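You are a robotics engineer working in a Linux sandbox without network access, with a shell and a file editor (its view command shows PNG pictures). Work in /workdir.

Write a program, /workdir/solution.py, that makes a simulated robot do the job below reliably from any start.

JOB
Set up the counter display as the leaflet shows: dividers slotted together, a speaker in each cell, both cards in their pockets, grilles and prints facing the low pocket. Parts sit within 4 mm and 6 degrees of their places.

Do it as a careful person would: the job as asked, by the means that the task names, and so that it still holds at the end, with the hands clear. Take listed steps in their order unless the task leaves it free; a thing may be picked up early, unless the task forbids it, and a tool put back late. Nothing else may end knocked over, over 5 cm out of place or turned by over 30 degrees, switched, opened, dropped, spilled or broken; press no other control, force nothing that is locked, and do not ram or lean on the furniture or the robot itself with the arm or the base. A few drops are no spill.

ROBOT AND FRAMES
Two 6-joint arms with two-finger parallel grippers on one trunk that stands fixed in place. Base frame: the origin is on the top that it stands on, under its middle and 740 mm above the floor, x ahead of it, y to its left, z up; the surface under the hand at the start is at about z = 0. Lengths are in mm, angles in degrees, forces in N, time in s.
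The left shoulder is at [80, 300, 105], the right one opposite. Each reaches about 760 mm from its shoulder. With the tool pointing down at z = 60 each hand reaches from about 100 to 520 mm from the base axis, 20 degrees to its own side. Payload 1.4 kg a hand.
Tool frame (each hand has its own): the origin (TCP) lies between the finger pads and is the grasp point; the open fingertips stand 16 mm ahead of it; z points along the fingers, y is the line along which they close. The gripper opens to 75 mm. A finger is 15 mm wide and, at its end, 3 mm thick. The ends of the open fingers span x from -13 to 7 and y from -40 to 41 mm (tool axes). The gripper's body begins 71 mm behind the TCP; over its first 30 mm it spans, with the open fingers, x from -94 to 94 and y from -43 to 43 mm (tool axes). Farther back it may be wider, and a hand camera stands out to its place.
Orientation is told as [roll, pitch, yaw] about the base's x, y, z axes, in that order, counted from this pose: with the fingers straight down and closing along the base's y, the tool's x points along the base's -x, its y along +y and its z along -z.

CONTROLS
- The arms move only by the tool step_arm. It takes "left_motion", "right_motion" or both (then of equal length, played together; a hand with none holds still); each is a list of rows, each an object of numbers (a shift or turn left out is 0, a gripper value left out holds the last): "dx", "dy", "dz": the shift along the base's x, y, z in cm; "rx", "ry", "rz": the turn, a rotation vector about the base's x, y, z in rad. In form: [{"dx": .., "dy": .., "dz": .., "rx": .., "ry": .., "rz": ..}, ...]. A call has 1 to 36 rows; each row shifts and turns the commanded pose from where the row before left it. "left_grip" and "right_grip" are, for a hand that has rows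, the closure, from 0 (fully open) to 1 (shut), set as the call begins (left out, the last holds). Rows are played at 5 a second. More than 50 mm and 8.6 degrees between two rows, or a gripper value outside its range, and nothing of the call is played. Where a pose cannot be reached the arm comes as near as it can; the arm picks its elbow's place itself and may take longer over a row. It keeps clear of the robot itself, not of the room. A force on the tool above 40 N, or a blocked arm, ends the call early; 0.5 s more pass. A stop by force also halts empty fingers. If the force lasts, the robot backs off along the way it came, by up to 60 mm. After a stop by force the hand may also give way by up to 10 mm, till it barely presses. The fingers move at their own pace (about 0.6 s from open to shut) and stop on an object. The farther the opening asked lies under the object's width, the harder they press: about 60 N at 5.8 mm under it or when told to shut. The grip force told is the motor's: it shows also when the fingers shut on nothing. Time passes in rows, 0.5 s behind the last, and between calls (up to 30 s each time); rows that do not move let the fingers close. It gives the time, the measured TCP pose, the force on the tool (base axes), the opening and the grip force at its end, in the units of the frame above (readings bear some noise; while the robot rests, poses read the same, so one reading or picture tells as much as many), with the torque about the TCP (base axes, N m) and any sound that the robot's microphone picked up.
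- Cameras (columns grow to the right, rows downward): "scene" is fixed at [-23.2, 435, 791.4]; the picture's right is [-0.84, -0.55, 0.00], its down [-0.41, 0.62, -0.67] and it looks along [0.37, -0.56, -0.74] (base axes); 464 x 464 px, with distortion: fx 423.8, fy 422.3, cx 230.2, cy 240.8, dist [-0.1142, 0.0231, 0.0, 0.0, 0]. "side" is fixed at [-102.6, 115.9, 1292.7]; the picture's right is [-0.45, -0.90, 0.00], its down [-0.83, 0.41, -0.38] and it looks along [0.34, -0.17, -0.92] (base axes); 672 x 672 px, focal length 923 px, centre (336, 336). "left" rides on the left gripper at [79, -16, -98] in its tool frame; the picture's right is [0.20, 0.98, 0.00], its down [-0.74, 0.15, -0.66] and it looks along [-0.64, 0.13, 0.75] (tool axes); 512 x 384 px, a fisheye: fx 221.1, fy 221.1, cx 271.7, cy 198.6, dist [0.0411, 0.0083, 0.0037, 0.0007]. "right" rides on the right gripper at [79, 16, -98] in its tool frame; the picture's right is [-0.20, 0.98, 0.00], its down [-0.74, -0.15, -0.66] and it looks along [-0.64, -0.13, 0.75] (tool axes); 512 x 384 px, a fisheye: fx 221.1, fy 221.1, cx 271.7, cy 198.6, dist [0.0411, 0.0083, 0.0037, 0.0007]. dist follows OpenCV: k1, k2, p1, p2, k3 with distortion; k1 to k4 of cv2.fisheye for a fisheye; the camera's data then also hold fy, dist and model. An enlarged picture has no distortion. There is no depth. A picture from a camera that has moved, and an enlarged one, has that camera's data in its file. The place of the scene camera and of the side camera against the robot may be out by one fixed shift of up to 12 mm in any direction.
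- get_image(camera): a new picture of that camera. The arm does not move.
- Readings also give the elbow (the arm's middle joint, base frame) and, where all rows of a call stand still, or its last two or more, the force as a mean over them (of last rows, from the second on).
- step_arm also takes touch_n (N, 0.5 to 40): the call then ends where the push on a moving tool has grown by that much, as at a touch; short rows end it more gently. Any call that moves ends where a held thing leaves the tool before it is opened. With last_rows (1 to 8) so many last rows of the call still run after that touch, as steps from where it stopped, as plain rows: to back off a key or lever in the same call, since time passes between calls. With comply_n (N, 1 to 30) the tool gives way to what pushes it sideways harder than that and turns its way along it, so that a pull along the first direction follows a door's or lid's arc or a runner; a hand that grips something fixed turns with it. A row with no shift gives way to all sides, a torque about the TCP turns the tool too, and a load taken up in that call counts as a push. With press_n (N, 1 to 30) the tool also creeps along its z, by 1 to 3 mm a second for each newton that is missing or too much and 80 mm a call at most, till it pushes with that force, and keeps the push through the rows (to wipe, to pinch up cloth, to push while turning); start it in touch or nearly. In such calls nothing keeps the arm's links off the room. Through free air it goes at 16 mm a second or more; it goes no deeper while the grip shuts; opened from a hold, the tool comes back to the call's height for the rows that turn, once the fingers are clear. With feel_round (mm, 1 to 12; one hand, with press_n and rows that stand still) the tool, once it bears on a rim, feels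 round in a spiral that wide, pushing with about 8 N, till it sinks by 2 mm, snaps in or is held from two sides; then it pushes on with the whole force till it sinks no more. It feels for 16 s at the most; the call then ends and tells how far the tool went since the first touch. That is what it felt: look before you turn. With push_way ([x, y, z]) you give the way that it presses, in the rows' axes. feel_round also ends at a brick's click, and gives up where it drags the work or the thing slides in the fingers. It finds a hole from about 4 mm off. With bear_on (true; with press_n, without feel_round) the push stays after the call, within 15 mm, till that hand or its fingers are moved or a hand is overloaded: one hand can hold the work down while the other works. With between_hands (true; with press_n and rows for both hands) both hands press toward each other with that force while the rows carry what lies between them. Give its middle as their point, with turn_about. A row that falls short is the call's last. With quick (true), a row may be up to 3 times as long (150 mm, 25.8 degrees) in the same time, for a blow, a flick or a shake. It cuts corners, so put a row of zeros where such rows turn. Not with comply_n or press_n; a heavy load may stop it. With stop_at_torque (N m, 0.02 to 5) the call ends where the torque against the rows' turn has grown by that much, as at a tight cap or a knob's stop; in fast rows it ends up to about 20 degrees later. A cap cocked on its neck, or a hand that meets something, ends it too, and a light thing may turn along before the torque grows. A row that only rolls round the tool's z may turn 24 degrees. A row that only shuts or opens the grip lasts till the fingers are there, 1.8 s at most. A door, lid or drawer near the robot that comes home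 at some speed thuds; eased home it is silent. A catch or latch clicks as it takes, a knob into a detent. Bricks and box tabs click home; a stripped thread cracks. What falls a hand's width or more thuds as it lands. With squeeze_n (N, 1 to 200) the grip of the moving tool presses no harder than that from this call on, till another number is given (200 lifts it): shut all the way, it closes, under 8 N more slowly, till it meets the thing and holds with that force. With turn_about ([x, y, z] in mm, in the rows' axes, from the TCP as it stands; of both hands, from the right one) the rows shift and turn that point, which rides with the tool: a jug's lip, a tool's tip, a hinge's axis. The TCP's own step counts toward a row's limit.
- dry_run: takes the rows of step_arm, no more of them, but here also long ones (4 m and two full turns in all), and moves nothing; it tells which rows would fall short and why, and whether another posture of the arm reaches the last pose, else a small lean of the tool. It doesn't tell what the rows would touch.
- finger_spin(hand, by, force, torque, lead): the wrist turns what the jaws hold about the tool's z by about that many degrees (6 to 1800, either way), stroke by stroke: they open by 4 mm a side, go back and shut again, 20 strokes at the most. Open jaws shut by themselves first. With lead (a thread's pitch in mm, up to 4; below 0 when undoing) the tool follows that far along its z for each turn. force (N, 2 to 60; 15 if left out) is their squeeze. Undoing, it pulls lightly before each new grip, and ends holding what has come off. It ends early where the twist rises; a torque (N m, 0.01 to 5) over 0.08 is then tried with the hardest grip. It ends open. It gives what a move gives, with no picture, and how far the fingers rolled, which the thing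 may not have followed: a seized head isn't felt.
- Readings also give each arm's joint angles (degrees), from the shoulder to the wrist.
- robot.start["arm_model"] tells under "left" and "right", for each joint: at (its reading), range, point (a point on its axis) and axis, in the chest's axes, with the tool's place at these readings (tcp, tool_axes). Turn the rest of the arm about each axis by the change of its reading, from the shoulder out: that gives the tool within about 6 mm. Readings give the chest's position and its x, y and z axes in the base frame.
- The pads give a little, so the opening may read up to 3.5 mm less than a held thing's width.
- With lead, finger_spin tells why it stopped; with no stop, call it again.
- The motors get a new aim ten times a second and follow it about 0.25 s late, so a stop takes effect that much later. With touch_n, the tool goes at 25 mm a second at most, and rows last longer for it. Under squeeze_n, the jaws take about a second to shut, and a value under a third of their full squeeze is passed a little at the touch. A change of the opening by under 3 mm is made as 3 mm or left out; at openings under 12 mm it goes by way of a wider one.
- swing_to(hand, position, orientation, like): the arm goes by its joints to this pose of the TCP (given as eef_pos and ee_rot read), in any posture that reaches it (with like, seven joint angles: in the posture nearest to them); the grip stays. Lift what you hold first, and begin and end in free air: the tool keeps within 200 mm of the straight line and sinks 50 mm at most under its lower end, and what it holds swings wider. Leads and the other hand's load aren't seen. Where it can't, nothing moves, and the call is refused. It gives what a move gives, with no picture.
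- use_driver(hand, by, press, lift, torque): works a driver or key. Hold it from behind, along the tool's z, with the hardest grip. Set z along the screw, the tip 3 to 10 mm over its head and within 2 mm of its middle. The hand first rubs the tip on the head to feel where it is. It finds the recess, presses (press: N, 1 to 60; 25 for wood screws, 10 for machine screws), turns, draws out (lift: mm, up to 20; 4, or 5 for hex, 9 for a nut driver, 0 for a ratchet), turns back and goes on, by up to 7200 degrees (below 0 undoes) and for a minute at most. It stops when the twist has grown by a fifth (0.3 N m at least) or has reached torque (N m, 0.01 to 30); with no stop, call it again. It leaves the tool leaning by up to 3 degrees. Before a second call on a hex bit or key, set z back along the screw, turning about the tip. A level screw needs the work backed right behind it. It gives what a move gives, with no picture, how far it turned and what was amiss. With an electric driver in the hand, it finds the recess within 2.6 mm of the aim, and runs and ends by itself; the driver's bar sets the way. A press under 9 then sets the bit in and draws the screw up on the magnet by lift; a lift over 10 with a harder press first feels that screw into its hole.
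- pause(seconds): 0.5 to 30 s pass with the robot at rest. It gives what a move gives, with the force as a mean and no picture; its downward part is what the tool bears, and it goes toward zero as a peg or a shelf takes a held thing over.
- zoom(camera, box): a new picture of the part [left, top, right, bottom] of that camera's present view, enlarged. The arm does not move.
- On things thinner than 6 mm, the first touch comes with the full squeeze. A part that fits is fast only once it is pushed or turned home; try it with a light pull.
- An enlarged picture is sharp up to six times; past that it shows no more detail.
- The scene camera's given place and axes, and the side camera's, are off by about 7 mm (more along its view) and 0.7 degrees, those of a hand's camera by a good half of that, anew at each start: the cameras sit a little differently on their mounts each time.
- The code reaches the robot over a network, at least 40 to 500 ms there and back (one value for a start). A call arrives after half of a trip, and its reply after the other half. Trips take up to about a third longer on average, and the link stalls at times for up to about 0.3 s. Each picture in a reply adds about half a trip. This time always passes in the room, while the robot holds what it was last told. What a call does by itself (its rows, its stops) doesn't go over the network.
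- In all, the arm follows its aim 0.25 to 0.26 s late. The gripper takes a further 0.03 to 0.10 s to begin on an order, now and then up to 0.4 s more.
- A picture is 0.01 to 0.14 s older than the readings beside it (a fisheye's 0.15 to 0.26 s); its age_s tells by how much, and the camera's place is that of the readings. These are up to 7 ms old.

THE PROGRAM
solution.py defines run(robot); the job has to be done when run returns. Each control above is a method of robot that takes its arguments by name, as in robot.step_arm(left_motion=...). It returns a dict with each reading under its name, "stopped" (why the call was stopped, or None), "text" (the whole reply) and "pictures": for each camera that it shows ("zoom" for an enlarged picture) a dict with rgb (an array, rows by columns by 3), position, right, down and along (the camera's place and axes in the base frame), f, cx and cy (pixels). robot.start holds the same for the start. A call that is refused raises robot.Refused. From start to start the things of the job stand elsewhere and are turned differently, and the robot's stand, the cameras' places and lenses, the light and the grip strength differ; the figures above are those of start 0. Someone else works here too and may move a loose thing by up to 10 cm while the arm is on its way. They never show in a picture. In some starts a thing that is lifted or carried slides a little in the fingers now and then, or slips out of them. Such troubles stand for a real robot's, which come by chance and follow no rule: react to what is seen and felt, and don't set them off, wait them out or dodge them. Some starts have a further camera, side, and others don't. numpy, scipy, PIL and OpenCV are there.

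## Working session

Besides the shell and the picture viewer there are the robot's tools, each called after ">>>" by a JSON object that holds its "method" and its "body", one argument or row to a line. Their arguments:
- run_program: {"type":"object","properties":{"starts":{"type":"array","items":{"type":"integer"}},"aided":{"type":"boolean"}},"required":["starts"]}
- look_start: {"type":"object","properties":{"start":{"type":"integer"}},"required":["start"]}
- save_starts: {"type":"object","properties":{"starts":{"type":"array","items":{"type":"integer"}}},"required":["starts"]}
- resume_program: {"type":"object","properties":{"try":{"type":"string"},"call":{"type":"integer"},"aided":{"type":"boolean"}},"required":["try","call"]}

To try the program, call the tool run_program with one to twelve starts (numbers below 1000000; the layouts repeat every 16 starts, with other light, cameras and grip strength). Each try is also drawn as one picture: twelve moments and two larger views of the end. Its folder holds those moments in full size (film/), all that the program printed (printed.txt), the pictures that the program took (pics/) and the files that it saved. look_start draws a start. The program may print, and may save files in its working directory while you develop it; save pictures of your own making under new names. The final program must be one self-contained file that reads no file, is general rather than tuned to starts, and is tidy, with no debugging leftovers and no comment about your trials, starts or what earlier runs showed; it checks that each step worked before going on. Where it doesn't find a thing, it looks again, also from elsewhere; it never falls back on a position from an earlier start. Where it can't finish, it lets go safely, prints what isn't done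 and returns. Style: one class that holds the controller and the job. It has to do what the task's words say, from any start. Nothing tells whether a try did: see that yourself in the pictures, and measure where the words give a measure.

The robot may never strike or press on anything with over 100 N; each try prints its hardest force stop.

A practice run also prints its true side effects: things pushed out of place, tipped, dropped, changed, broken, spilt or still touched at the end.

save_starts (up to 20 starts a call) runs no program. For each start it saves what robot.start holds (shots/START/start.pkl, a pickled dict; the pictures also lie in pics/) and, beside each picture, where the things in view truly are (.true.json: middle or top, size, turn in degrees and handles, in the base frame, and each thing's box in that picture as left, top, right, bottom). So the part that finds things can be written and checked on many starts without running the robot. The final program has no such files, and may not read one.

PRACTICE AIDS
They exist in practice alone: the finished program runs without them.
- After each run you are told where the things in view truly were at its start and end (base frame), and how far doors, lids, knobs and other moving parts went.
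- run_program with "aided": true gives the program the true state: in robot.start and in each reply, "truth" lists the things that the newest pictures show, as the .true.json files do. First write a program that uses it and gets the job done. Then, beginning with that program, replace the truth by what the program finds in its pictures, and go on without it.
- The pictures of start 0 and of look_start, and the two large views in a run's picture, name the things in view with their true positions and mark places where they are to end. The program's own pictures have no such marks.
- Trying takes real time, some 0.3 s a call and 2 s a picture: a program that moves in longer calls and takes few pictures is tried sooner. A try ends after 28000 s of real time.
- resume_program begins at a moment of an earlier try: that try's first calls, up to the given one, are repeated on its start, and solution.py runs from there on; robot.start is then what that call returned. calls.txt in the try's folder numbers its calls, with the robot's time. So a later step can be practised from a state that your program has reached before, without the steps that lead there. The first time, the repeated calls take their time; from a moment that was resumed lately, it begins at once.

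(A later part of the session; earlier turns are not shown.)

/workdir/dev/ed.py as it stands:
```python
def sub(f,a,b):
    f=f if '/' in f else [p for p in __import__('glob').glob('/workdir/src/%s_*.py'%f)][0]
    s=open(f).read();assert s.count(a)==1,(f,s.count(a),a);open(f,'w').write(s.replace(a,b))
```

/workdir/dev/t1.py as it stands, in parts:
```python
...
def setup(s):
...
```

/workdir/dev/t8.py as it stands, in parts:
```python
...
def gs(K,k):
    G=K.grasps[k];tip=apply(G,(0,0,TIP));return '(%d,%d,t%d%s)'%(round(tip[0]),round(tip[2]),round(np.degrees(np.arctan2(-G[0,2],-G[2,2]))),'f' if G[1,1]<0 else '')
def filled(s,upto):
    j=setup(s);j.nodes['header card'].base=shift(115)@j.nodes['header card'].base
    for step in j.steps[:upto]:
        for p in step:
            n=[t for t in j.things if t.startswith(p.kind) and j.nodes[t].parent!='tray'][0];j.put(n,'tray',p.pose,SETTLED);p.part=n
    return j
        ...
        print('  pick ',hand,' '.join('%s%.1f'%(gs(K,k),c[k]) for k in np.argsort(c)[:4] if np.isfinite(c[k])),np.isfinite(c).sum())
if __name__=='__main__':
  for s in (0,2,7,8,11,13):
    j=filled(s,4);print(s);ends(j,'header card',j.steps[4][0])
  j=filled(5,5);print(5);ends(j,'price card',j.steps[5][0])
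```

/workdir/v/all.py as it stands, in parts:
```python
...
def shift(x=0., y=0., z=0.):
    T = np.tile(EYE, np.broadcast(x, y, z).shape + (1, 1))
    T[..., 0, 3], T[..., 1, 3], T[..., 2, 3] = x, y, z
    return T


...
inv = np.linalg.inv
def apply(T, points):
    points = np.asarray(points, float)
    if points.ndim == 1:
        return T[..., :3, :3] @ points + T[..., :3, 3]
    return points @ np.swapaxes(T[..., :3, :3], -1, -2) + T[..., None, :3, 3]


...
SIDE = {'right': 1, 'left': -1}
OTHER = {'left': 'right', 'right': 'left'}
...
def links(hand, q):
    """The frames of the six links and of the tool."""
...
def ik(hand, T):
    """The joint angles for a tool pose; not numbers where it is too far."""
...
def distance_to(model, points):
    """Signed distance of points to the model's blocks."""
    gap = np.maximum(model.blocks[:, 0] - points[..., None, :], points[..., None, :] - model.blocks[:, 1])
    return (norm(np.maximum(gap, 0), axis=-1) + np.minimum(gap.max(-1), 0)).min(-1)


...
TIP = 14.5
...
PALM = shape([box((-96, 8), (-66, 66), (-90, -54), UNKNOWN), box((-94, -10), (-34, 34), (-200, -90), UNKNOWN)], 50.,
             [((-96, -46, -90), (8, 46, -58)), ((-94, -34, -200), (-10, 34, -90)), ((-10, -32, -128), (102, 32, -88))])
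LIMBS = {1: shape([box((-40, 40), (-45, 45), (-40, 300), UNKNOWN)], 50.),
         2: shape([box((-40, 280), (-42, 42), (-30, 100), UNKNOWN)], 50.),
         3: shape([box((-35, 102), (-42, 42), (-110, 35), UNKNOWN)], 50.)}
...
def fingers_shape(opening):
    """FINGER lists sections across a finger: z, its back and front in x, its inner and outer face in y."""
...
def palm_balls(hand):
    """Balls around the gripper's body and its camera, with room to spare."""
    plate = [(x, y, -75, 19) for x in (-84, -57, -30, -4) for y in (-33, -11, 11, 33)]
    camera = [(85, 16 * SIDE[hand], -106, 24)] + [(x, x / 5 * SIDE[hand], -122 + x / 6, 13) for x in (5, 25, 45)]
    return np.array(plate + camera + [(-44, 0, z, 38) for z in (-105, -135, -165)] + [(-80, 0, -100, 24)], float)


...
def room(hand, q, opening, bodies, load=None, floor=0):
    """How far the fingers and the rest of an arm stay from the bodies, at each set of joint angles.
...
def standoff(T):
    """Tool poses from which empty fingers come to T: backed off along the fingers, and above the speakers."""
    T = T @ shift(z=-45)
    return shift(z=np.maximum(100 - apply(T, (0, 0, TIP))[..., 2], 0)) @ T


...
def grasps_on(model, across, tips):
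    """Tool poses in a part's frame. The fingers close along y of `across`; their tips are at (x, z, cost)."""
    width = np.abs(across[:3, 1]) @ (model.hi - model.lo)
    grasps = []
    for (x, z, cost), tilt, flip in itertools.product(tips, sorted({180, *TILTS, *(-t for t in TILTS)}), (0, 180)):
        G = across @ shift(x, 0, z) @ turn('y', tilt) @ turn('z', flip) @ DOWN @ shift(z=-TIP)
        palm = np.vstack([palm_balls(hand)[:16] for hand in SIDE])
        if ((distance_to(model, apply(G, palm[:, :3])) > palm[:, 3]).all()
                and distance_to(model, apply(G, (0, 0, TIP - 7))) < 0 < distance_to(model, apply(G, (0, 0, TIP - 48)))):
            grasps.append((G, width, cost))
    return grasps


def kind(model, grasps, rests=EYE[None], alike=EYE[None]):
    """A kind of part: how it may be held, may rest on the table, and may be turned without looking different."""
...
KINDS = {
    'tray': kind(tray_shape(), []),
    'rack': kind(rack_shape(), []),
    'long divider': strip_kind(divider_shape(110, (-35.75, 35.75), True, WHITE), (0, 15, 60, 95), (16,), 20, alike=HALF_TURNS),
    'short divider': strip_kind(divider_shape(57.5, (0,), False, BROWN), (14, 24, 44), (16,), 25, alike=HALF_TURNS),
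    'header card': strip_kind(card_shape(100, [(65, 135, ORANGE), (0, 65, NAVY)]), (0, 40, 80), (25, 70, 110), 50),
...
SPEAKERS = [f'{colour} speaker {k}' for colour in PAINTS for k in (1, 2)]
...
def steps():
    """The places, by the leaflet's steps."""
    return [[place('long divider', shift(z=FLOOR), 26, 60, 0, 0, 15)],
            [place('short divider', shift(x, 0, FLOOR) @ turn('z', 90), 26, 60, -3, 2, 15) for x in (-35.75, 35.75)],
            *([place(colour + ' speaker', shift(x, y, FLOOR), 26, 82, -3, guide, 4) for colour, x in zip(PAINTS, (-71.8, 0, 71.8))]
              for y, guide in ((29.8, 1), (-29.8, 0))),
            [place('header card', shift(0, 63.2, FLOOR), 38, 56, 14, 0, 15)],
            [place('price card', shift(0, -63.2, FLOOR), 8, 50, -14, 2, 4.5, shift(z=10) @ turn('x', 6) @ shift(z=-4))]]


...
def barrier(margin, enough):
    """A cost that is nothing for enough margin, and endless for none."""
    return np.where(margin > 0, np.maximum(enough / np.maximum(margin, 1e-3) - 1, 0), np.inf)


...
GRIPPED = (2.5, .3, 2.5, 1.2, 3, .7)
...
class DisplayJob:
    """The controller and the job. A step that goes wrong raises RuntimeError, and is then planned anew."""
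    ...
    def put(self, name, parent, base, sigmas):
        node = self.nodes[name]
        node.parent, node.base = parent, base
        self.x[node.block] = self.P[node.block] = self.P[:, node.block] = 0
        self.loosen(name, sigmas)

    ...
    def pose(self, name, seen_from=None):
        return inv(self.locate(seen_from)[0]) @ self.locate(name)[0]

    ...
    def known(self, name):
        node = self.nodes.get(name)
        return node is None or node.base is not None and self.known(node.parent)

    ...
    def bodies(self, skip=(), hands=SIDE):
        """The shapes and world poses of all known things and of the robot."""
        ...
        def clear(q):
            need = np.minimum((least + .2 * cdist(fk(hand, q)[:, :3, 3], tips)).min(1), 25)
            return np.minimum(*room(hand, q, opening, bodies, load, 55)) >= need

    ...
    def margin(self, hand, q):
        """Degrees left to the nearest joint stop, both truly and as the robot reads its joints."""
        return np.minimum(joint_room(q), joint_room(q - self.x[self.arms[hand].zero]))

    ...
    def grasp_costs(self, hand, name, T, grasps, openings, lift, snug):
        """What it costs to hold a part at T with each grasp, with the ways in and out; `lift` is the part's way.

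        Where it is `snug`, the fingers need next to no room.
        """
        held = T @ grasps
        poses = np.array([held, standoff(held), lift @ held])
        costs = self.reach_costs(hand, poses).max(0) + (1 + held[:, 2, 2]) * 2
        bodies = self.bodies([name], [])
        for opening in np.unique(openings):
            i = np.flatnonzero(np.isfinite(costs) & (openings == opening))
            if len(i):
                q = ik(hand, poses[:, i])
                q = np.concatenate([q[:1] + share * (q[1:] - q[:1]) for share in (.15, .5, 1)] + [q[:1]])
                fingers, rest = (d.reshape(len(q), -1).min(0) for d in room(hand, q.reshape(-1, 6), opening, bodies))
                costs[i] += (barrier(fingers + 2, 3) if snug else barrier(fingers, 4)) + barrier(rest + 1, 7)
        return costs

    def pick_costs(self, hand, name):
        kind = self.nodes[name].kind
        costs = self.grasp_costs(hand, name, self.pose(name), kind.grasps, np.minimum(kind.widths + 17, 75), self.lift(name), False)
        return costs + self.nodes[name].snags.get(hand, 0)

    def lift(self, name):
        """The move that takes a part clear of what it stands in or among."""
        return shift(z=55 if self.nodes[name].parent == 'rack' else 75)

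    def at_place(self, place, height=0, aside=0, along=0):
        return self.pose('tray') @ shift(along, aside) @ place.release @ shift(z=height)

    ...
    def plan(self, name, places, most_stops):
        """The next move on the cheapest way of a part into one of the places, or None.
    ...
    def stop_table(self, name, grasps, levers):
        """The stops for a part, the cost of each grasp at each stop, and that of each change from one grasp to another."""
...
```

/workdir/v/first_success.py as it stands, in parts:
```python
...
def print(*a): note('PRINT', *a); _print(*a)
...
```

```bash
cd /workdir && cat > dev/t9.py <<'E'
exec(open('/workdir/dev/t8.py').read().split("if __name__=='__main__':\n  for s in (0,2")[0])
import collections
why=collections.Counter()
def rtp(self,tools,bodies):
    for hand,T in tools.items():
        other=OTHER[hand]
        way,still=ik(hand,np.array([T,T@shift(z=-20),standoff(T)])),ik(other,tools[other])
        a=np.min(room(hand,way,20,bodies[:-1],floor=55));b=room(hand,way,20,bodies[-1:])[1].min()
        frames=links(other,still);arm=[(fingers_shape(3),frames[-1]),(PALM,frames[-1])]+[(limb,frames[k]) for k,limb in LIMBS.items()]
        c=np.min(room(hand,way,20,arm));why[hand,'world' if a<20 else 'card%d'%b if b<0 else 'arm%d'%(c//10*10) if c<3 else 'ok']+=1
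    return False
DisplayJob.room_to_pass=rtp
for s in (0,7):
    j=filled(s,4);name='header card';K=j.nodes[name].kind;m=j.plan(name,j.steps[4],2);print(s,m.cost,gs(K,m.grasp))
    j.put(name,m.hand,inv(K.grasps[m.grasp]),GRIPPED);j.arms[m.hand].grasp=m.grasp;why.clear();j.plan(name,j.steps[4],2);print(why)
j=filled(5,5);name='price card';K=j.nodes[name].kind;p=j.steps[5][0]
for hand in SIDE:
    held=j.at_place(p)@K.grasps;lift=j.at_place(p,p.entry,p.aside)@inv(j.at_place(p))
    mg=np.array([j.margin(hand,ik(hand,P)) for P in (held,standoff(held),lift@held)]).min(0)
    for k in np.argsort(-mg)[:40]:
        if mg[k]>0 and abs(apply(K.grasps[k],(0,0,TIP))[2]-27)<1:
            q=ik(hand,held[k:k+1]);print(hand,gs(K,k),mg[k].round(1),[r.round(1) for r in room(hand,q,3,j.bodies([name],[]))],[float(np.min(room(hand,q,3,[b],floor=-99)).round()) for b in j.bodies([name],[])[-1:]],q.round())
E
python3 dev/t9.py | head -20
```

```text
0 11.917796507529486 (-80,110,t40f)
Counter({('right', 'card-4'): 38, ('left', 'ok'): 19, ('left', 'world'): 12, ('left', 'arm-10'): 5, ('left', 'arm-20'): 2})
7 13.344362916610736 (-80,110,t40f)
Counter({('right', 'card-4'): 38, ('left', 'ok'): 19, ('left', 'world'): 12, ('left', 'arm-10'): 5, ('left', 'arm-20'): 2})
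right (-32,27,t20f) 26.6 [array([1.7]), array([-3.3])] [-3.0] [[ 74. -27. 142.  44.  86. -28.]]
right (-32,27,t30f) 26.0 [array([1.3]), array([-23.7])] [-24.0] [[ 68. -37. 149.  40.  78. -32.]]
right (0,27,t30f) 22.6 [array([1.3]), array([-17.1])] [-17.0] [[ 60. -44. 151.  47.  74. -40.]]
right (-32,27,t10f) 22.1 [array([2.4]), array([8.])] [8.0] [[ 79. -17. 135.  50.  91. -24.]]
right (0,27,t20f) 22.1 [array([1.7]), array([-18.])] [-18.0] [[ 69. -35. 146.  49.  84. -33.]]
right (-32,27,t40f) 19.5 [array([-0.9]), array([-0.9])] [-1.0] [[ 60. -46. 156.  36.  68. -37.]]
right (0,27,t10f) 19.3 [array([2.4]), array([-8.6])] [-9.0] [[ 74. -24. 140.  53.  91. -28.]]
right (0,27,t40f) 18.6 [array([-0.9]), array([-9.2])] [-9.0] [[ 48. -52. 156.  46.  62. -49.]]
right (32,27,t20f) 16.6 [array([1.7]), array([-5.8])] [-6.0] [[ 60. -42. 148.  55.  81. -41.]]
right (-32,27,t0f) 16.4 [array([2.7]), array([3.5])] [3.0] [[ 82.  -7. 128.  56.  96. -20.]]
right (32,27,t10f) 15.7 [array([2.4]), array([-11.1])] [-11.0] [[ 69. -32. 144.  57.  89. -34.]]
right (0,27,t0f) 15.1 [array([2.7]), array([-1.])] [-1.0] [[ 79. -14. 134.  58.  96. -24.]]
right (32,27,t30f) 13.9 [array([1.3]), array([-7.8])] [-8.0] [[ 47. -50. 152.  55.  69. -52.]]
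right (-32,27,t50f) 13.5 [array([-3.1]), array([2.9])] [3.0] [[ 49. -54. 162.  33.  55. -43.]]
right (32,27,t0f) 13.0 [array([2.7]), array([-11.7])] [-12.0] [[ 74. -21. 139.  59.  95. -28.]]
right (0,27,t-10f) 9.9 [array([1.3]), array([11.6])] [12.0] [[ 81.  -3. 128.  63.  99. -20.]]
```

```bash
cd /workdir && cat > dev/t10.py <<'E'
exec(open('/workdir/dev/t8.py').read().split("if __name__=='__main__':\n  for s in (0,2")[0])
def why(j,name,T,lift,openings,top=5):
    K=j.nodes[name].kind;B=j.bodies([name],[]);N=[t for t in j.things if t!=name and j.known(t)]+['trunk']
    for hand in SIDE:
        held=T@K.grasps;P=np.array([held,standoff(held),lift@held]);mg=j.margin(hand,ik(hand,P));out=[]
        for k in np.flatnonzero(mg.min(0)>-3):
            q=ik(hand,P[:,k]);f,r=room(hand,q,openings[k],B);w=[np.min(room(hand,q,openings[k],[b],floor=-99)[1]) for b in B]
            out.append((min(f.min()+2,r.min(),mg[:,k].min()),hand,gs(K,k),'joint',mg[:,k].round(),'fing',f.round(1),'rest',r.round(),'own' if np.ptp(w)<.01 else N[np.argmin(w)]))
        for o in sorted(out,key=lambda o:-o[0])[:top]: print(*o[1:])
def why_place(j,name,p): why(j,name,j.at_place(p),j.at_place(p,p.entry,p.aside)@inv(j.at_place(p)),j.nodes[name].kind.widths)
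if __name__=='__main__':
    j=filled(5,5);why_place(j,'price card',j.steps[5][0])
    print();j=filled(12,4);p=j.steps[3][2];why_place(j,p.part,p)
    j=setup(12)
    for n in SPEAKERS[4:]: print(n);why(j,n,j.pose(n),shift(z=75),np.minimum(KINDS['blue speaker'].widths+17,75),2)
E
python3 dev/t10.py
```

```text
right (0,27,t0f) joint [30. 15. 17.] fing [ 2.7 39.6 35.6] rest [-1. 18.  5.] trunk
right (32,27,t-20f) joint [20.  5.  7.] fing [-3.1 37.6 33.9] rest [ 5. 10. -0.] trunk
right (-32,12,t10f) joint [37. 22. 29.] fing [-3.3 38.  22.5] rest [ 9. 12. -1.] trunk
right (-32,27,t10f) joint [38. 22. 25.] fing [ 2.4 37.  21.5] rest [ 8. 11. -1.] trunk
right (0,12,t0f) joint [34. 15. 21.] fing [-3.2 38.6 25.1] rest [-2. 19.  7.] trunk
left (32,27,t-20) joint [24. 20. 18.] fing [ 1.7 38.3 25.4] rest [ 1.  5. -1.] trunk
left (32,12,t-20) joint [26. 20. 20.] fing [-3.5 37.3 16.3] rest [ 1.  6. -1.] trunk
left (0,12,t-10) joint [23.  9. 14.] fing [-3.3 38.  24.7] rest [ 8.  6. -3.] trunk
left (0,27,t-10) joint [21.  9. 10.] fing [ 2.4 39.  33.9] rest [ 7.  5. -4.] trunk
left (32,12,t-30) joint [35. 31. 30.] fing [-5.4 36.5 24. ] rest [ 7.  4. -5.] trunk

right (0,40,t0f) joint [20.  7.  1.] fing [ 0.2 17.1 27.4] rest [16. 38. 45.] own
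right (0,44,t10f) joint [19.  6.  1.] fing [-0.5 14.1 30.8] rest [13. 37. 41.] own
right (0,44,t0f) joint [19.  7.  0.] fing [ 0.7 17.1 29.7] rest [17. 38. 46.] trunk
right (0,31,t0f) joint [22.  7.  3.] fing [-2.1 17.1 23.1] rest [12. 38. 45.] own
right (0,40,t-10f) joint [19.  6. -0.] fing [-1.2 20.7 24.5] rest [17. 34. 42.] trunk
left (0,44,t-40) joint [22. 23. 11.] fing [-1.  29.4 29.1] rest [-8. 43. 38.] red speaker 2
left (0,40,t-40) joint [22. 23. 12.] fing [-1.8 29.4 27.3] rest [-12.  43.  38.] red speaker 2
left (0,31,t-40) joint [23. 23. 13.] fing [-5.  29.4 24. ] rest [-18.  43.  38.] red speaker 2
left (0,44,t-50) joint [31. 33. 24.] fing [-1.2 34.4 28.7] rest [-25.  22.  44.] red speaker 2
left (0,40,t-50) joint [31. 33. 25.] fing [-2.8 34.4 27.2] rest [-29.  22.  43.] red speaker 2
blue speaker 1
right (0,40,t0f) joint [34. 17. 19.] fing [29.6 55.5 29.6] rest [24. 60. 35.] tray
right (0,44,t0f) joint [34. 17. 18.] fing [29.6 55.5 29.6] rest [28. 60. 35.] tray
left (0,40,t-30) joint [51. 35. 34.] fing [ 7.5 19.4  7.5] rest [10. 27. 15.] yellow speaker 1
left (0,44,t-30) joint [50. 35. 33.] fing [ 7.5 19.4  7.5] rest [15. 27. 15.] yellow speaker 1
blue speaker 2
right (0,44,t0f) joint [48. 45. 40.] fing [26.5 55.  67.2] rest [52. 65. 65.] tray
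right (0,44,t0f) joint [46. 50. 47.] fing [26.5 55.6 66.6] rest [29. 62. 64.] tray
left (0,44,t30f) joint [50. 40. 37.] fing [41.9 58.6 87.6] rest [34. 40. 56.] blue speaker 1
left (0,40,t30f) joint [50. 40. 38.] fing [37.4 58.6 84.6] rest [30. 40. 56.] blue speaker 1
```

```bash
cd /workdir && python3 - <<'E'
exec(open('/workdir/dev/ed.py').read())
sub('g',"+ barrier(rest + 1, 7)","+ barrier(rest + 4, 10)")
sub('d',"8, 50, -14, 2, 4.5","8, 50, -9, 2, 4.5")
sub('d',"""        palm = np.vstack([palm_balls(hand)[:16] for hand in SIDE])
        if ((distance_to(model, apply(G, palm[:, :3])) > palm[:, 3]).all()""","""        palm = np.vstack([palm_balls(hand) for hand in SIDE])
        if ((distance_to(model, apply(G, palm[:, :3])) > palm[:, 3]).all()""")
E
cat > dev/t9.py <<'E'
exec(open('/workdir/dev/t8.py').read().split("if __name__=='__main__':\n  for s in (0,2")[0])
j=filled(0,4);name='header card';K=j.nodes[name].kind;st=j.stop_table(name,K.grasps,K.costs)
pc=j.pick_costs('right',name);p=j.steps[4][0]
lc=K.costs+j.grasp_costs('left',name,j.at_place(p),K.grasps,K.widths,j.at_place(p,p.entry,p.aside)@inv(j.at_place(p)),True)
I=np.flatnonzero(np.isfinite(pc));Jx=np.flatnonzero(np.isfinite(lc));print([gs(K,k) for k in Jx],lc[Jx])
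for i in I:
    print(gs(K,i),'%.1f'%pc[i],' '.join('%4.1f/%4.1f'%(st.changes['right','left'][i,k]-5,(st.costs['right'][:,i]+st.costs['left'][:,k]).min()) for k in Jx))
E
python3 dev/t9.py | sed 's/ inf/  - /g'
```

```text
['(-80,70,t-30)', '(-40,110,t-40)', '(0,110,t-50)', '(0,110,t-40)', '(0,110,t-30)', '(0,110,t-30f)', '(0,110,t-20f)', '(40,110,t-30)', '(40,110,t-20f)', '(80,110,t-30)', '(80,110,t-20f)'] [11.81 20.49  0.96  0.6   1.64  1.9   1.46  1.17  1.15  2.83  2.76]
(-80,110,t10f) 0.2   - / 2.8   - /  -    - /  -    - /  -    - / 0.8   - /  -    - /16.7   - / 0.3   - /16.3   - / 0.3   - /  - 
(-80,110,t20f) 0.1   - / 9.6   - /  -    - /  -    - /  -    - / 1.6   - /  -    - /  -    - / 0.7   - /  -    - / 0.7   - / 0.5
(-80,110,t30f) 0.3   - /  -    - /  -    - / 2.1   - /  -    - /  -    - /  -    - /  -    - /  -    - /  -    - /  -    - / 0.5
(-40,110,t10f) 0.3   - /11.7   - /  -    - /  -    - /  -    - / 3.6   - /  -    - /  -    - / 2.8   - /  -    - / 2.8   - /  - 
(-40,110,t20f) 0.1   - /  -    - /  -    - /  -    - /  -    - /  -    - /  -    - /  -    - /  -    - /  -    - /  -    - / 0.5
(-40,110,t30f) 0.3   - /  -    - /  -    - / 2.2   - /  -    - /  -    - /  -    - /  -    - /  -    - /  -    - /  -    - / 1.1
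(0,110,t10f) 0.7   - /  -    - /  -    - /  -    - /  -    - /  -    - /  -    - /  -    - /  -    - /  -    - /  -    - / 0.6
(0,110,t20f) 0.1   - /  -    - /  -    - /  -    - /  -    - /  -    - /  -    - /  -    - /  -    - /  -    - /  -    - / 0.5
(0,110,t30f) 0.3   - /  -    - /  -    - / 3.3   - /  -    - /  -    - /  -    - /  -    - /  -    - /  -    - /  -    - / 3.1
(0,110,t40f) 5.0  2.6/ 0.7   - / 0.1   - / 0.2   - / 0.1   - /  -    - /  -    - /  -    - /  -    - /  -    - /  -    - /  - 
(40,110,t10f) 3.4   - /  -    - /  -    - /  -    - /  -    - /  -    - /  -    - /  -    - /  -    - /  -    - /  -    - / 0.4
(40,110,t20f) 0.2  2.1/  -    - /  -    - /  -    - /  -    - /  -    - /  -    - /  -    - /  -    - /  -    - /  -    - / 0.5
(40,110,t30f) 0.3  0.3/  -  13.3/  -    - /  -    - /  -    - /  -    - /  -    - /  -    - /  -    - /  -    - /  -    - /  - 
(40,110,t40f) 5.0  0.3/ 0.7  0.1/ 0.1  6.7/ 0.2   - / 0.1   - /  -    - /  -    - /  -    - /  -    - /  -    - /  -    - /  - 
(80,110,t20f) 6.3  0.3/  -   0.2/  -   7.8/  -    - /  -    - /  -    - /  -    - /  -    - /  -    - /  -    - /  -    - / 0.5
```

```bash
cd /workdir; ls -la . src dev; wc -l src/*; cat src/a_geom.py src/b_shapes.py
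```

```text
.:
total 124
drwxr-xr-x 10 agent agent  4096 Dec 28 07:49 .
drwxr-xr-x 22 root  root   4096 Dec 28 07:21 ..
drwxr-xr-x  2 agent agent  4096 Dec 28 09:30 dev
drwxr-xr-x  2 agent agent  4096 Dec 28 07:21 pics
drwxr-xr-x 17 agent agent  4096 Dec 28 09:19 runs
drwxr-xr-x 38 agent agent  4096 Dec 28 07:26 shots
-rw-r--r--  1 agent agent 79093 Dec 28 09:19 solution.py
drwxr-xr-x  2 agent agent  4096 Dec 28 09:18 src
drwxr-xr-x  3 agent agent  4096 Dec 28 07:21 start0
drwxr-xr-x  2 agent agent  4096 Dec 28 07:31 tools
drwxr-xr-x  2 agent agent  4096 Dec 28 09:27 v

dev:
total 176
drwxr-xr-x  2 agent agent 4096 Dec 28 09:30 .
drwxr-xr-x 10 agent agent 4096 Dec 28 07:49 ..
-rw-r--r--  1 agent agent  744 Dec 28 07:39 an1.py
-rw-r--r--  1 agent agent 1468 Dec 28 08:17 an2.py
-rw-r--r--  1 agent agent 1807 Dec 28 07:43 an3.py
-rw-r--r--  1 agent agent  742 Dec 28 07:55 an4.py
-rw-r--r--  1 agent agent  474 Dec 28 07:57 an5.py
-rw-r--r--  1 agent agent  477 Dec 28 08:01 an6.py
-rw-r--r--  1 agent agent 1044 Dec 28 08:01 an7.py
-rw-r--r--  1 agent agent 2011 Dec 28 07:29 base.py
-rw-r--r--  1 agent agent 1796 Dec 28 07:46 bundle.py
-rw-r--r--  1 agent agent  200 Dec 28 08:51 ed.py
-rw-r--r--  1 agent agent  653 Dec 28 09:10 ev.py
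-rw-r--r--  1 agent agent 2292 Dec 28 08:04 exp1.py
-rw-r--r--  1 agent agent 3124 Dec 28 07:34 fit0.py
-rw-r--r--  1 agent agent 3276 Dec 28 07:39 geo_finger.py
-rw-r--r--  1 agent agent 2207 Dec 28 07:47 geo_rack.py
-rw-r--r--  1 agent agent  696 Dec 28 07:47 geo_rack2.py
-rw-r--r--  1 agent agent 1268 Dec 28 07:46 geo_spk.py
-rw-r--r--  1 agent agent 3265 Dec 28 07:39 geo_tray.py
-rw-r--r--  1 agent agent  942 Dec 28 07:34 geo_tray2.py
-rwxr-xr-x  1 agent agent  319 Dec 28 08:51 lg.sh
-rw-r--r--  1 agent agent 1729 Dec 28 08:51 lib.py
-rw-r--r--  1 agent agent  367 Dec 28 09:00 make.py
-rw-r--r--  1 agent agent 1993 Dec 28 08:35 rp.py
-rw-r--r--  1 agent agent 1145 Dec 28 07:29 run1.py
-rw-r--r--  1 agent agent 2467 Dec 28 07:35 run2.py
-rw-r--r--  1 agent agent  995 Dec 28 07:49 run3.py
-rw-r--r--  1 agent agent 1137 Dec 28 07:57 run4.py
-rw-r--r--  1 agent agent 1864 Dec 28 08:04 run5.py
-rw-r--r--  1 agent agent 1458 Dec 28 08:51 seq.py
-rw-r--r--  1 agent agent 2122 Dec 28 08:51 t1.py
-rw-r--r--  1 agent agent 1193 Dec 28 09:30 t10.py
-rw-r--r--  1 agent agent 1651 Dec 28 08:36 t2.py
-rw-r--r--  1 agent agent  727 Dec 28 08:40 t3.py
-rw-r--r--  1 agent agent  701 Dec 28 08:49 t4.py
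-rw-r--r--  1 agent agent  365 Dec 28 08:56 t5.py
-rw-r--r--  1 agent agent  811 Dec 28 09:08 t6.py
-rw-r--r--  1 agent agent 1300 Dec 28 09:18 t7.py
-rw-r--r--  1 agent agent 1257 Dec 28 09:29 t8.py
-rw-r--r--  1 agent agent  631 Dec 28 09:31 t9.py
-rw-r--r--  1 agent agent 3973 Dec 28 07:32 vis.py
-rw-r--r--  1 agent agent 4734 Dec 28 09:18 wrap.py

src:
total 96
drwxr-xr-x  2 agent agent  4096 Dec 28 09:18 .
drwxr-xr-x 10 agent agent  4096 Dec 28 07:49 ..
-rw-r--r--  1 agent agent  5268 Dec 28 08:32 a_geom.py
-rw-r--r--  1 agent agent 11722 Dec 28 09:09 b_shapes.py
-rw-r--r--  1 agent agent 12011 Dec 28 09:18 c_vision.py
-rw-r--r--  1 agent agent  5203 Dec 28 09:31 d_parts.py
-rw-r--r--  1 agent agent 10967 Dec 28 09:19 e_filter.py
-rw-r--r--  1 agent agent  7039 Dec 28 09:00 f_motion.py
-rw-r--r--  1 agent agent  8985 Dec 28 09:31 g_plan.py
-rw-r--r--  1 agent agent 13170 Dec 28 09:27 h_job.py
  146 src/a_geom.py
  220 src/b_shapes.py
  205 src/c_vision.py
   91 src/d_parts.py
  211 src/e_filter.py
  132 src/f_motion.py
  153 src/g_plan.py
  260 src/h_job.py
 1418 total
"""Sets up the counter display: dividers, speakers and cards go into the tray as the leaflet shows.

The arms' readings are degrees off, and the slots leave half a millimetre a side. So every move is
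steered by the cameras: solid models are fitted to the edges in their pictures, and one Kalman
filter keeps the arms' errors and the places of all things. A planner picks grasps that serve both
ends of a move and, where there is none, adds a stop on the table or a pass from hand to hand.

Lengths are in mm and angles in degrees. A pose is a 4 x 4 matrix; most helpers also take stacks.
"""
import functools
import itertools
from types import SimpleNamespace as Rec

import cv2
import numpy as np
from scipy.ndimage import gaussian_filter1d
from scipy.sparse.csgraph import dijkstra
from scipy.spatial import ConvexHull
from scipy.spatial.distance import cdist
from scipy.spatial.transform import Rotation

norm = np.linalg.norm


# ---------------------------------------------------------------- poses

EYE = np.eye(4)


def shift(x=0., y=0., z=0.):
    T = np.tile(EYE, np.broadcast(x, y, z).shape + (1, 1))
    T[..., 0, 3], T[..., 1, 3], T[..., 2, 3] = x, y, z
    return T


def turn(axis, angle):
    i, j = {'x': (1, 2), 'y': (2, 0), 'z': (0, 1)}[axis]
    T = np.tile(EYE, np.shape(angle) + (1, 1))
    T[..., i, i] = T[..., j, j] = np.cos(np.radians(angle))
    T[..., j, i] = np.sin(np.radians(angle))
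    T[..., i, j] = -T[..., j, i]
    return T


def frame(x, y, z, origin):
    T = shift(*origin)
    T[:3, :3] = Rotation.from_matrix(np.column_stack([x, y, z])).as_matrix()
    return T


inv = np.linalg.inv


def apply(T, points):
    points = np.asarray(points, float)
    if points.ndim == 1:
        return T[..., :3, :3] @ points + T[..., :3, 3]
    return points @ np.swapaxes(T[..., :3, :3], -1, -2) + T[..., None, :3, 3]


def twist(v):
    """The pose of a shift v[:3] and a rotation vector v[3:]."""
    v = np.array(v, float)
    T = shift(v[..., 0], v[..., 1], v[..., 2])
    T[..., :3, :3] = Rotation.from_rotvec(v[..., 3:], degrees=True).as_matrix()
    return T


def untwist(T):
    return np.concatenate([T[..., :3, 3], Rotation.from_matrix(T[..., :3, :3]).as_rotvec(degrees=True)], -1)


def adjoint(T):
    """Takes a small twist from a frame to the one that it stands in."""
    A = np.zeros((6, 6))
    A[:3, :3] = A[3:, 3:] = T[:3, :3]
    A[:3, 3:] = np.radians(np.cross(T[:3, 3], T[:3, :3].T).T)
    return A


def between(A, B, count):
    """Poses on the straight way from A to B, without A."""
    return A @ twist(np.linspace(0, untwist(inv(A) @ B), count + 1)[1:])


def angle_between(A, B):
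    return np.degrees(np.arccos(np.clip(((A[..., :3, :3] * B[..., :3, :3]).sum((-1, -2)) - 1) / 2, -1, 1)))


# ---------------------------------------------------------------- the arms

SIDE = {'right': 1, 'left': -1}
OTHER = {'left': 'right', 'right': 'left'}
DOWN = np.diag([-1., 1., -1., 1.])
JOINT_MIN = np.array([-148, -88, 2, -88, 15, -118.])
JOINT_MAX = np.array([173, 118, 175, 88, 165, 118.])


def links(hand, q):
    """The frames of the six links and of the tool."""
    s, q = SIDE[hand], np.moveaxis(q, -1, 0)
    steps = (shift(60, -300 * s, 105) @ turn('z', s * q[0]), shift(20) @ turn('y', q[1]),
             shift(z=264) @ turn('y', q[2] - 90), shift(245, 0, 60) @ turn('y', q[3] - 90),
             shift(z=-74) @ turn('x', s * (90 - q[4])), turn('z', -s * q[5]), shift(-44, 0, -166.25) @ DOWN)
    return list(itertools.accumulate(steps, np.matmul))


def fk(hand, q):
    return links(hand, q)[-1]


def ik(hand, T):
    """The joint angles for a tool pose; not numbers where it is too far."""
    s = SIDE[hand]
    x, y, z = np.moveaxis(apply(T, (-44, 0, -166.25)) - (60, -300 * s, 105), -1, 0)
    swing = np.degrees(np.arctan2(y, x))
    M = turn('z', -swing) @ T @ DOWN
    pitch, roll = np.arctan2(M[..., 0, 2], M[..., 2, 2]), -np.arcsin(np.clip(M[..., 1, 2], -1, 1))
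    spin = np.arctan2(M[..., 1, 0], M[..., 1, 1])
    r, z = np.hypot(x, y) - 20 + 74 * np.sin(pitch), z + 74 * np.cos(pitch)
    d, upper, fore = np.hypot(r, z), 264., np.hypot(245, 60)
    with np.errstate(invalid='ignore'):
        shoulder = np.arctan2(r, z) - np.arccos((upper ** 2 + d ** 2 - fore ** 2) / (2 * upper * d))
        elbow = np.pi - np.arccos((upper ** 2 + fore ** 2 - d ** 2) / (2 * upper * fore)) + np.arctan2(60, 245)
    angles = (s * np.radians(swing), shoulder, elbow, pitch - shoulder - elbow + np.pi, np.pi / 2 - s * roll, -s * spin)
    return np.degrees(np.stack(angles, -1))


def joint_room(q):
    """Degrees left to the nearest joint stop, or to the stretched elbow."""
    room = np.minimum(np.minimum(q - JOINT_MIN, JOINT_MAX - q).min(-1), (q[..., 2] - 22) / 2)
    return np.nan_to_num(room, nan=-99)


def read_pose(reply, hand):
    T = shift(*reply[hand + '_eef_pos'])
    T[:3, :3] = Rotation.from_euler('xyz', reply[hand + '_ee_rot'], degrees=True).as_matrix()
    return T @ DOWN


def looking(hand, bearing, reach, height, tilt, spin=0):
    """A tool pose about the arm's own base; bearing counts towards the other arm, tilt outwards."""
    s = SIDE[hand]
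    return shift(60, -300 * s) @ turn('z', s * bearing) @ shift(reach, 0, height) @ turn('y', -tilt) @ turn('z', s * spin) @ DOWN


# ---------------------------------------------------------------- solid models

def solid(points, paint):
    """A convex solid with its planes, edges and triangles."""
    points = np.array(points, float)
    hull = ConvexHull(points)
    normals = hull.equations[:, :3]
    edges = [(*points[np.delete(hull.simplices[i], k)], normals[i], normals[j])
             for i, row in enumerate(hull.neighbors) for k, j in enumerate(row)
             if i < j and normals[i] @ normals[j] < .9995]
    planes = np.unique(hull.equations.round(5), axis=0)
    return Rec(points=points, paint=paint, normals=planes[:, :3], offsets=-planes[:, 3], edges=edges,
               triangles=points[hull.simplices], facing=normals, lo=points.min(0), hi=points.max(0))


def box(x, y, z, paint):
    return solid(list(itertools.product(x, y, z)), paint)


def rounded(x, y, z, radius, paint):
    a, b = np.radians(np.meshgrid([0, 30, 60, 90], [0, 30, 60, 90])).reshape(2, -1)
    octant = np.unique(np.round([np.cos(a) * np.cos(b), np.sin(a) * np.cos(b), np.sin(b)], 6).T, axis=0)
    corners = zip(itertools.product(x, y, z), itertools.product((-1, 1), repeat=3))
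    return solid(np.vstack([np.array(c) + (octant - 1) * radius * s for c, s in corners]), paint)


def buried(solids, points):
    return np.any([(points @ s.normals.T <= s.offsets).all(1) for s in solids], 0)


def spots_on(solids, paint, count=40):
    """Points strewn over the open faces of one paint, with their normals."""
    rng = np.random.default_rng(0)
    triangles, facing = (np.vstack([getattr(s, k) for s in solids if s.paint == paint]) for k in ('triangles', 'facing'))
    area = norm(np.cross(triangles[:, 1] - triangles[:, 0], triangles[:, 2] - triangles[:, 0]), axis=1)
    i = rng.choice(len(area), 20 * count, p=area / area.sum())
    points = np.einsum('nk,nki->ni', rng.dirichlet([1, 1, 1], len(i)), triangles[i])
    free = ~np.any([buried(solids, points + d * facing[i]) for d in (.05, 3, 6)], 0)
    return points[free][:count], facing[i][free][:count]


def shape(solids, step=2.5, blocks=None):
    """Solids that move as one, with points along their edges and boxes to keep clear of.

    The first solid's paint is the one to look out for.
    """
    rows = []
    for part in solids:
        for a, b, n1, n2 in part.edges:
            length = norm(b - a)
            count = int(length / step + .6)
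            rows += [(a + (b - a) * (k + .5) / count, (b - a) / length, n1, n2) for k in range(count)]
    points, along, n1, n2 = np.array(rows).transpose(1, 0, 2)
    one, two = (buried(solids, points + .04 * (n1 - n2) * s) for s in (1, -1))
    i = ~(one & two)
    blocks = np.array(blocks or [(s.lo, s.hi) for s in solids], float)
    paints = list(dict.fromkeys(s.paint for s in solids if s.paint is not UNKNOWN))
    return Rec(solids=solids, points=points[i], along=along[i], n1=n1[i], n2=n2[i], seam=(one != two)[i],
               spots={p: spots_on(solids, p, 80 if p == paints[0] else 30) for p in paints},
               blocks=blocks, lo=blocks[:, 0].min(0), hi=blocks[:, 1].max(0))


def cast(bodies, rays, up):
    """Distance and shaded paint of what unit rays from the origin hit; bodies are (shape, pose)."""
    near, colour = np.full(len(rays), np.inf), np.full((len(rays), 3), np.nan)
    for model, T in bodies:
        origin, local = inv(T)[:3, 3], rays @ T[:3, :3]
        for part in model.solids:
            middle, radius = (part.lo + part.hi) / 2 - origin, norm(part.hi - part.lo) / 2
            i = np.flatnonzero(local @ middle > (np.sqrt(middle @ middle - radius ** 2) if norm(middle) > radius else -np.inf))
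            if len(i):
                slope = part.normals @ local[i].T + 1e-12
                t = (part.offsets - part.normals @ origin)[:, None] / slope
                enters = np.where(slope < 0, t, -np.inf)
                enter = enters.max(0)
                hit = (enter < np.where(slope > 0, t, np.inf).min(0)) & (enter > 0) & (enter < near[i])
                light = .52 + .48 * np.maximum(part.normals[enters[:, hit].argmax(0)] @ (up @ T[:3, :3]), 0)
                near[i[hit]], colour[i[hit]] = enter[hit], light[:, None] * part.paint
    return near, colour


def distance_to(model, points):
    """Signed distance of points to the model's blocks."""
    gap = np.maximum(model.blocks[:, 0] - points[..., None, :], points[..., None, :] - model.blocks[:, 1])
    return (norm(np.maximum(gap, 0), axis=-1) + np.minimum(gap.max(-1), 0)).min(-1)


# ---------------------------------------------------------------- the things of the job

NAVY, WHITE, GREY, SLATE, BLACK = (36, 54, 80), (205, 203, 194), (80, 79, 75), (62, 64, 66), (52, 55, 57)
BROWN, ORANGE, GOLD, AMBER = (175, 135, 90), (215, 92, 14), (175, 145, 35), (215, 115, 45)
PAINTS = {'red': (175, 45, 38), 'yellow': (205, 160, 20), 'blue': (40, 80, 160)}
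UNKNOWN = (np.nan,) * 3
FLOOR = 4.


def tray_shape():
    """Its front, with the low pocket, is at -y. So are the grilles and the prints of the other things."""
    parts = [box((-113.5, 113.5), (-61.1, -58.1), (4, 30), NAVY), box((-113.5, 113.5), (58.1, 61.1), (4, 42), NAVY),
             box((-113.5, 113.5), (-61.1, 61.1), (0, 4), WHITE)]
    for s in (-1, 1):
        parts.append(box((s * 110.6, s * 113.5), (-58.1, 58.1), (4, 30), NAVY))
        parts += [box((s * 106.15, s * 110.6), (t * 2.1, t * 58.1), (4, 30), NAVY) for t in (-1, 1)]
    for t, half, top in ((1, 101.7, 42), (-1, 46.7, 18)):
        parts.append(box((-half - 3, half + 3), (t * 65.25, t * 68.25), (0, top), NAVY))
        parts.append(box((-half, half), (t * 61.1, t * 65.25), (0, 4), NAVY))
        parts += [box((s * half, s * (half + 3)), (t * 61.1, t * 65.25), (0, top), NAVY) for s in (-1, 1)]
    return shape(parts)


def divider_shape(half, slots, upwards, paint):
    """A strip with slots through half of its height; their mouths are chamfered."""
    outlines = [[(-half, 0), (half, 0), (-half, 15), (half, 15)]]
    for a, b in zip((-half,) + slots, slots + (half,)):
        outlines.append([(x + s * (abs(x) < half) * d, z) for x, s in ((a, 1), (b, -1)) for d, z in ((1.9, 15), (1.9, 26), (3.8, 30))])
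    return shape([solid([(x, y, z if upwards else 30 - z) for x, z in o for y in (-1.5, 1.5)], paint) for o in outlines],
                 2., [((-half, -1.5, 0), (half, 1.5, 30))])


def card_shape(half, bands):
    """A white card, printed on its front in bands of (bottom, top, paint)."""
    top = max(b[1] for b in bands)
    prints = [box((-half, half), (-1.5, -1.4), (lo, hi), paint) for lo, hi, paint in bands]
    return shape(prints + [box((-half, half), (-1.4, 1.5), (0, top), WHITE)], 2., [((-half, -1.5, 0), (half, 1.5, top))])


def speaker_shape(paint):
    knob = [(-9.25 + r * np.cos(a), r * np.sin(a), z) for a in np.radians(np.arange(0, 360, 22.5))
            for r, z in ((10.2, 56.9), (10.2, 65.5), (9.65, 66.45), (8.7, 67))]
    return shape([rounded((-33, 33), (-26, 27), (2.1, 56.9), 4.6, paint), solid(knob, SLATE),
                  box((7.9, 18.9), (-5, 5.9), (56.9, 58.6), AMBER),
                  *(box((-29, 29), y, (6.85, 52.9), coat) for y, coat in (((-27, -26.9), BLACK), ((-26.9, -26), UNKNOWN)))],
                 2., [((-33, -27, 0), (33, 27, 56.9)), ((-19.5, -10.2, 56.9), (19, 10.2, 67))])


def rack_shape():
    parts = [box((-131.8, 131.8), (-60, 60), (0, 6), SLATE)]
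    for y, top in ((-48, 17.7), (-16, 17.7), (16, 17.7), (48, 39.6)):
        parts += [box((x - 7.8, x + 7.8), (y + s * 1.95, y + s * 7.8), (6, top), SLATE) for x in (-95, -35, 35, 95) for s in (-1, 1)]
    return shape(parts, 3.)


def joined(bodies):
    return shape([solid(apply(T, s.points), s.paint) for model, T in bodies for s in model.solids], 3.)


# ---------------------------------------------------------------- the robot's own shape

TIP = 14.5
FINGER = np.array([(TIP, -6.5, 5.2, 0, 3), (-13.4, -30.5, 6.1, .9, 7.6), (-47.1, -59.7, 5.7, 2.9, 22.3), (-62, -94, 5.7, 4, 26)])
PALM = shape([box((-96, 8), (-66, 66), (-90, -54), UNKNOWN), box((-94, -10), (-34, 34), (-200, -90), UNKNOWN)], 50.,
             [((-96, -46, -90), (8, 46, -58)), ((-94, -34, -200), (-10, 34, -90)), ((-10, -32, -128), (102, 32, -88))])
LIMBS = {1: shape([box((-40, 40), (-45, 45), (-40, 300), UNKNOWN)], 50.),
         2: shape([box((-40, 280), (-42, 42), (-30, 100), UNKNOWN)], 50.),
         3: shape([box((-35, 102), (-42, 42), (-110, 35), UNKNOWN)], 50.)}
TRUNK = shape([box((-60, 60), (-60, 60), (0, 45), UNKNOWN), box((-45, 40), (-40, 40), (0, 700), UNKNOWN)]
              + [box((15, 108), (y - w, y + w), (0, top), UNKNOWN) for y in (-300, 300) for w, top in ((100, 20), (52, 145))], 50.)


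@functools.cache
def fingers_shape(opening):
    """FINGER lists sections across a finger: z, its back and front in x, its inner and outer face in y."""
    parts = []
    for s in (-1, 1):
        rings = [[(x, s * (opening / 2 + y), z) for x in (back, front) for y in (inner, outer)]
                 for z, back, front, inner, outer in FINGER]
        parts += [solid(a + b, GREY) for a, b in zip(rings, rings[1:])]
    return shape(parts, 2.)


@functools.cache
def finger_balls(opening):
    """Balls (x, y, z, radius) that fill the fingers, in the tool frame."""
    balls = []
    for z, count in ((13, 3), (9, 3), (5, 4), (0, 4), (-6, 4), (-13, 5), (-22, 5), (-33, 4), (-45, 4), (-56, 5)):
        back, front, inner, outer = (np.interp(-z, -FINGER[:, 0], FINGER[:, k]) for k in range(1, 5))
        r = (outer - inner) / 2
        balls += [(x, s * (opening / 2 + inner + r), z, r + max(0, -z) / 15)
                  for x in np.linspace(back + r, front - r, count) for s in (-1, 1)]
    return np.array(balls)


def palm_balls(hand):
    """Balls around the gripper's body and its camera, with room to spare."""
    plate = [(x, y, -75, 19) for x in (-84, -57, -30, -4) for y in (-33, -11, 11, 33)]
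    camera = [(85, 16 * SIDE[hand], -106, 24)] + [(x, x / 5 * SIDE[hand], -122 + x / 6, 13) for x in (5, 25, 45)]
    return np.array(plate + camera + [(-44, 0, z, 38) for z in (-105, -135, -165)] + [(-80, 0, -100, 24)], float)


LIMB_BALLS = {1: np.array([(0, 0, z, 45) for z in (150, 210, 264)], float),
              2: np.array([(x, 0, 60, 42) for x in (50, 100, 150, 200, 245)], float),
              3: np.array([(45, 0, -30, 42), (70, 0, -74, 44)], float)}


def room(hand, q, opening, bodies, load=None, floor=0):
    """How far the fingers and the rest of an arm stay from the bodies, at each set of joint angles.

    `load` holds balls in the tool frame; they count with the rest.
    """
    frames, fingers = links(hand, q), finger_balls(round(opening))
    carried = np.vstack([fingers, palm_balls(hand)] + ([] if load is None else [load]))
    groups = [(frames[-1], carried)] + [(frames[k], balls) for k, balls in LIMB_BALLS.items()]
    centres = np.concatenate([apply(F, balls[:, :3]) for F, balls in groups], 1)
    distance = centres[..., 2] - floor
    own = distance[:, :len(carried)]
    np.minimum(own, distance_to(LIMBS[1], apply(inv(frames[1]), centres[:, :len(carried)])), out=own)
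    for model, T in bodies:
        local = apply(inv(T), centres.reshape(-1, 3)).reshape(centres.shape)
        near = ((local > model.lo - 75) & (local < model.hi + 75)).all(-1)
        distance[near] = np.minimum(distance[near], distance_to(model, local[near]))
    distance -= np.concatenate([balls[:, 3] for _, balls in groups])
    return distance[:, :len(fingers)].min(1), distance[:, len(fingers):].min(1)


def standoff(T):
    """Tool poses from which empty fingers come to T: backed off along the fingers, and above the speakers."""
    T = T @ shift(z=-45)
    return shift(z=np.maximum(100 - apply(T, (0, 0, TIP))[..., 2], 0)) @ T
```

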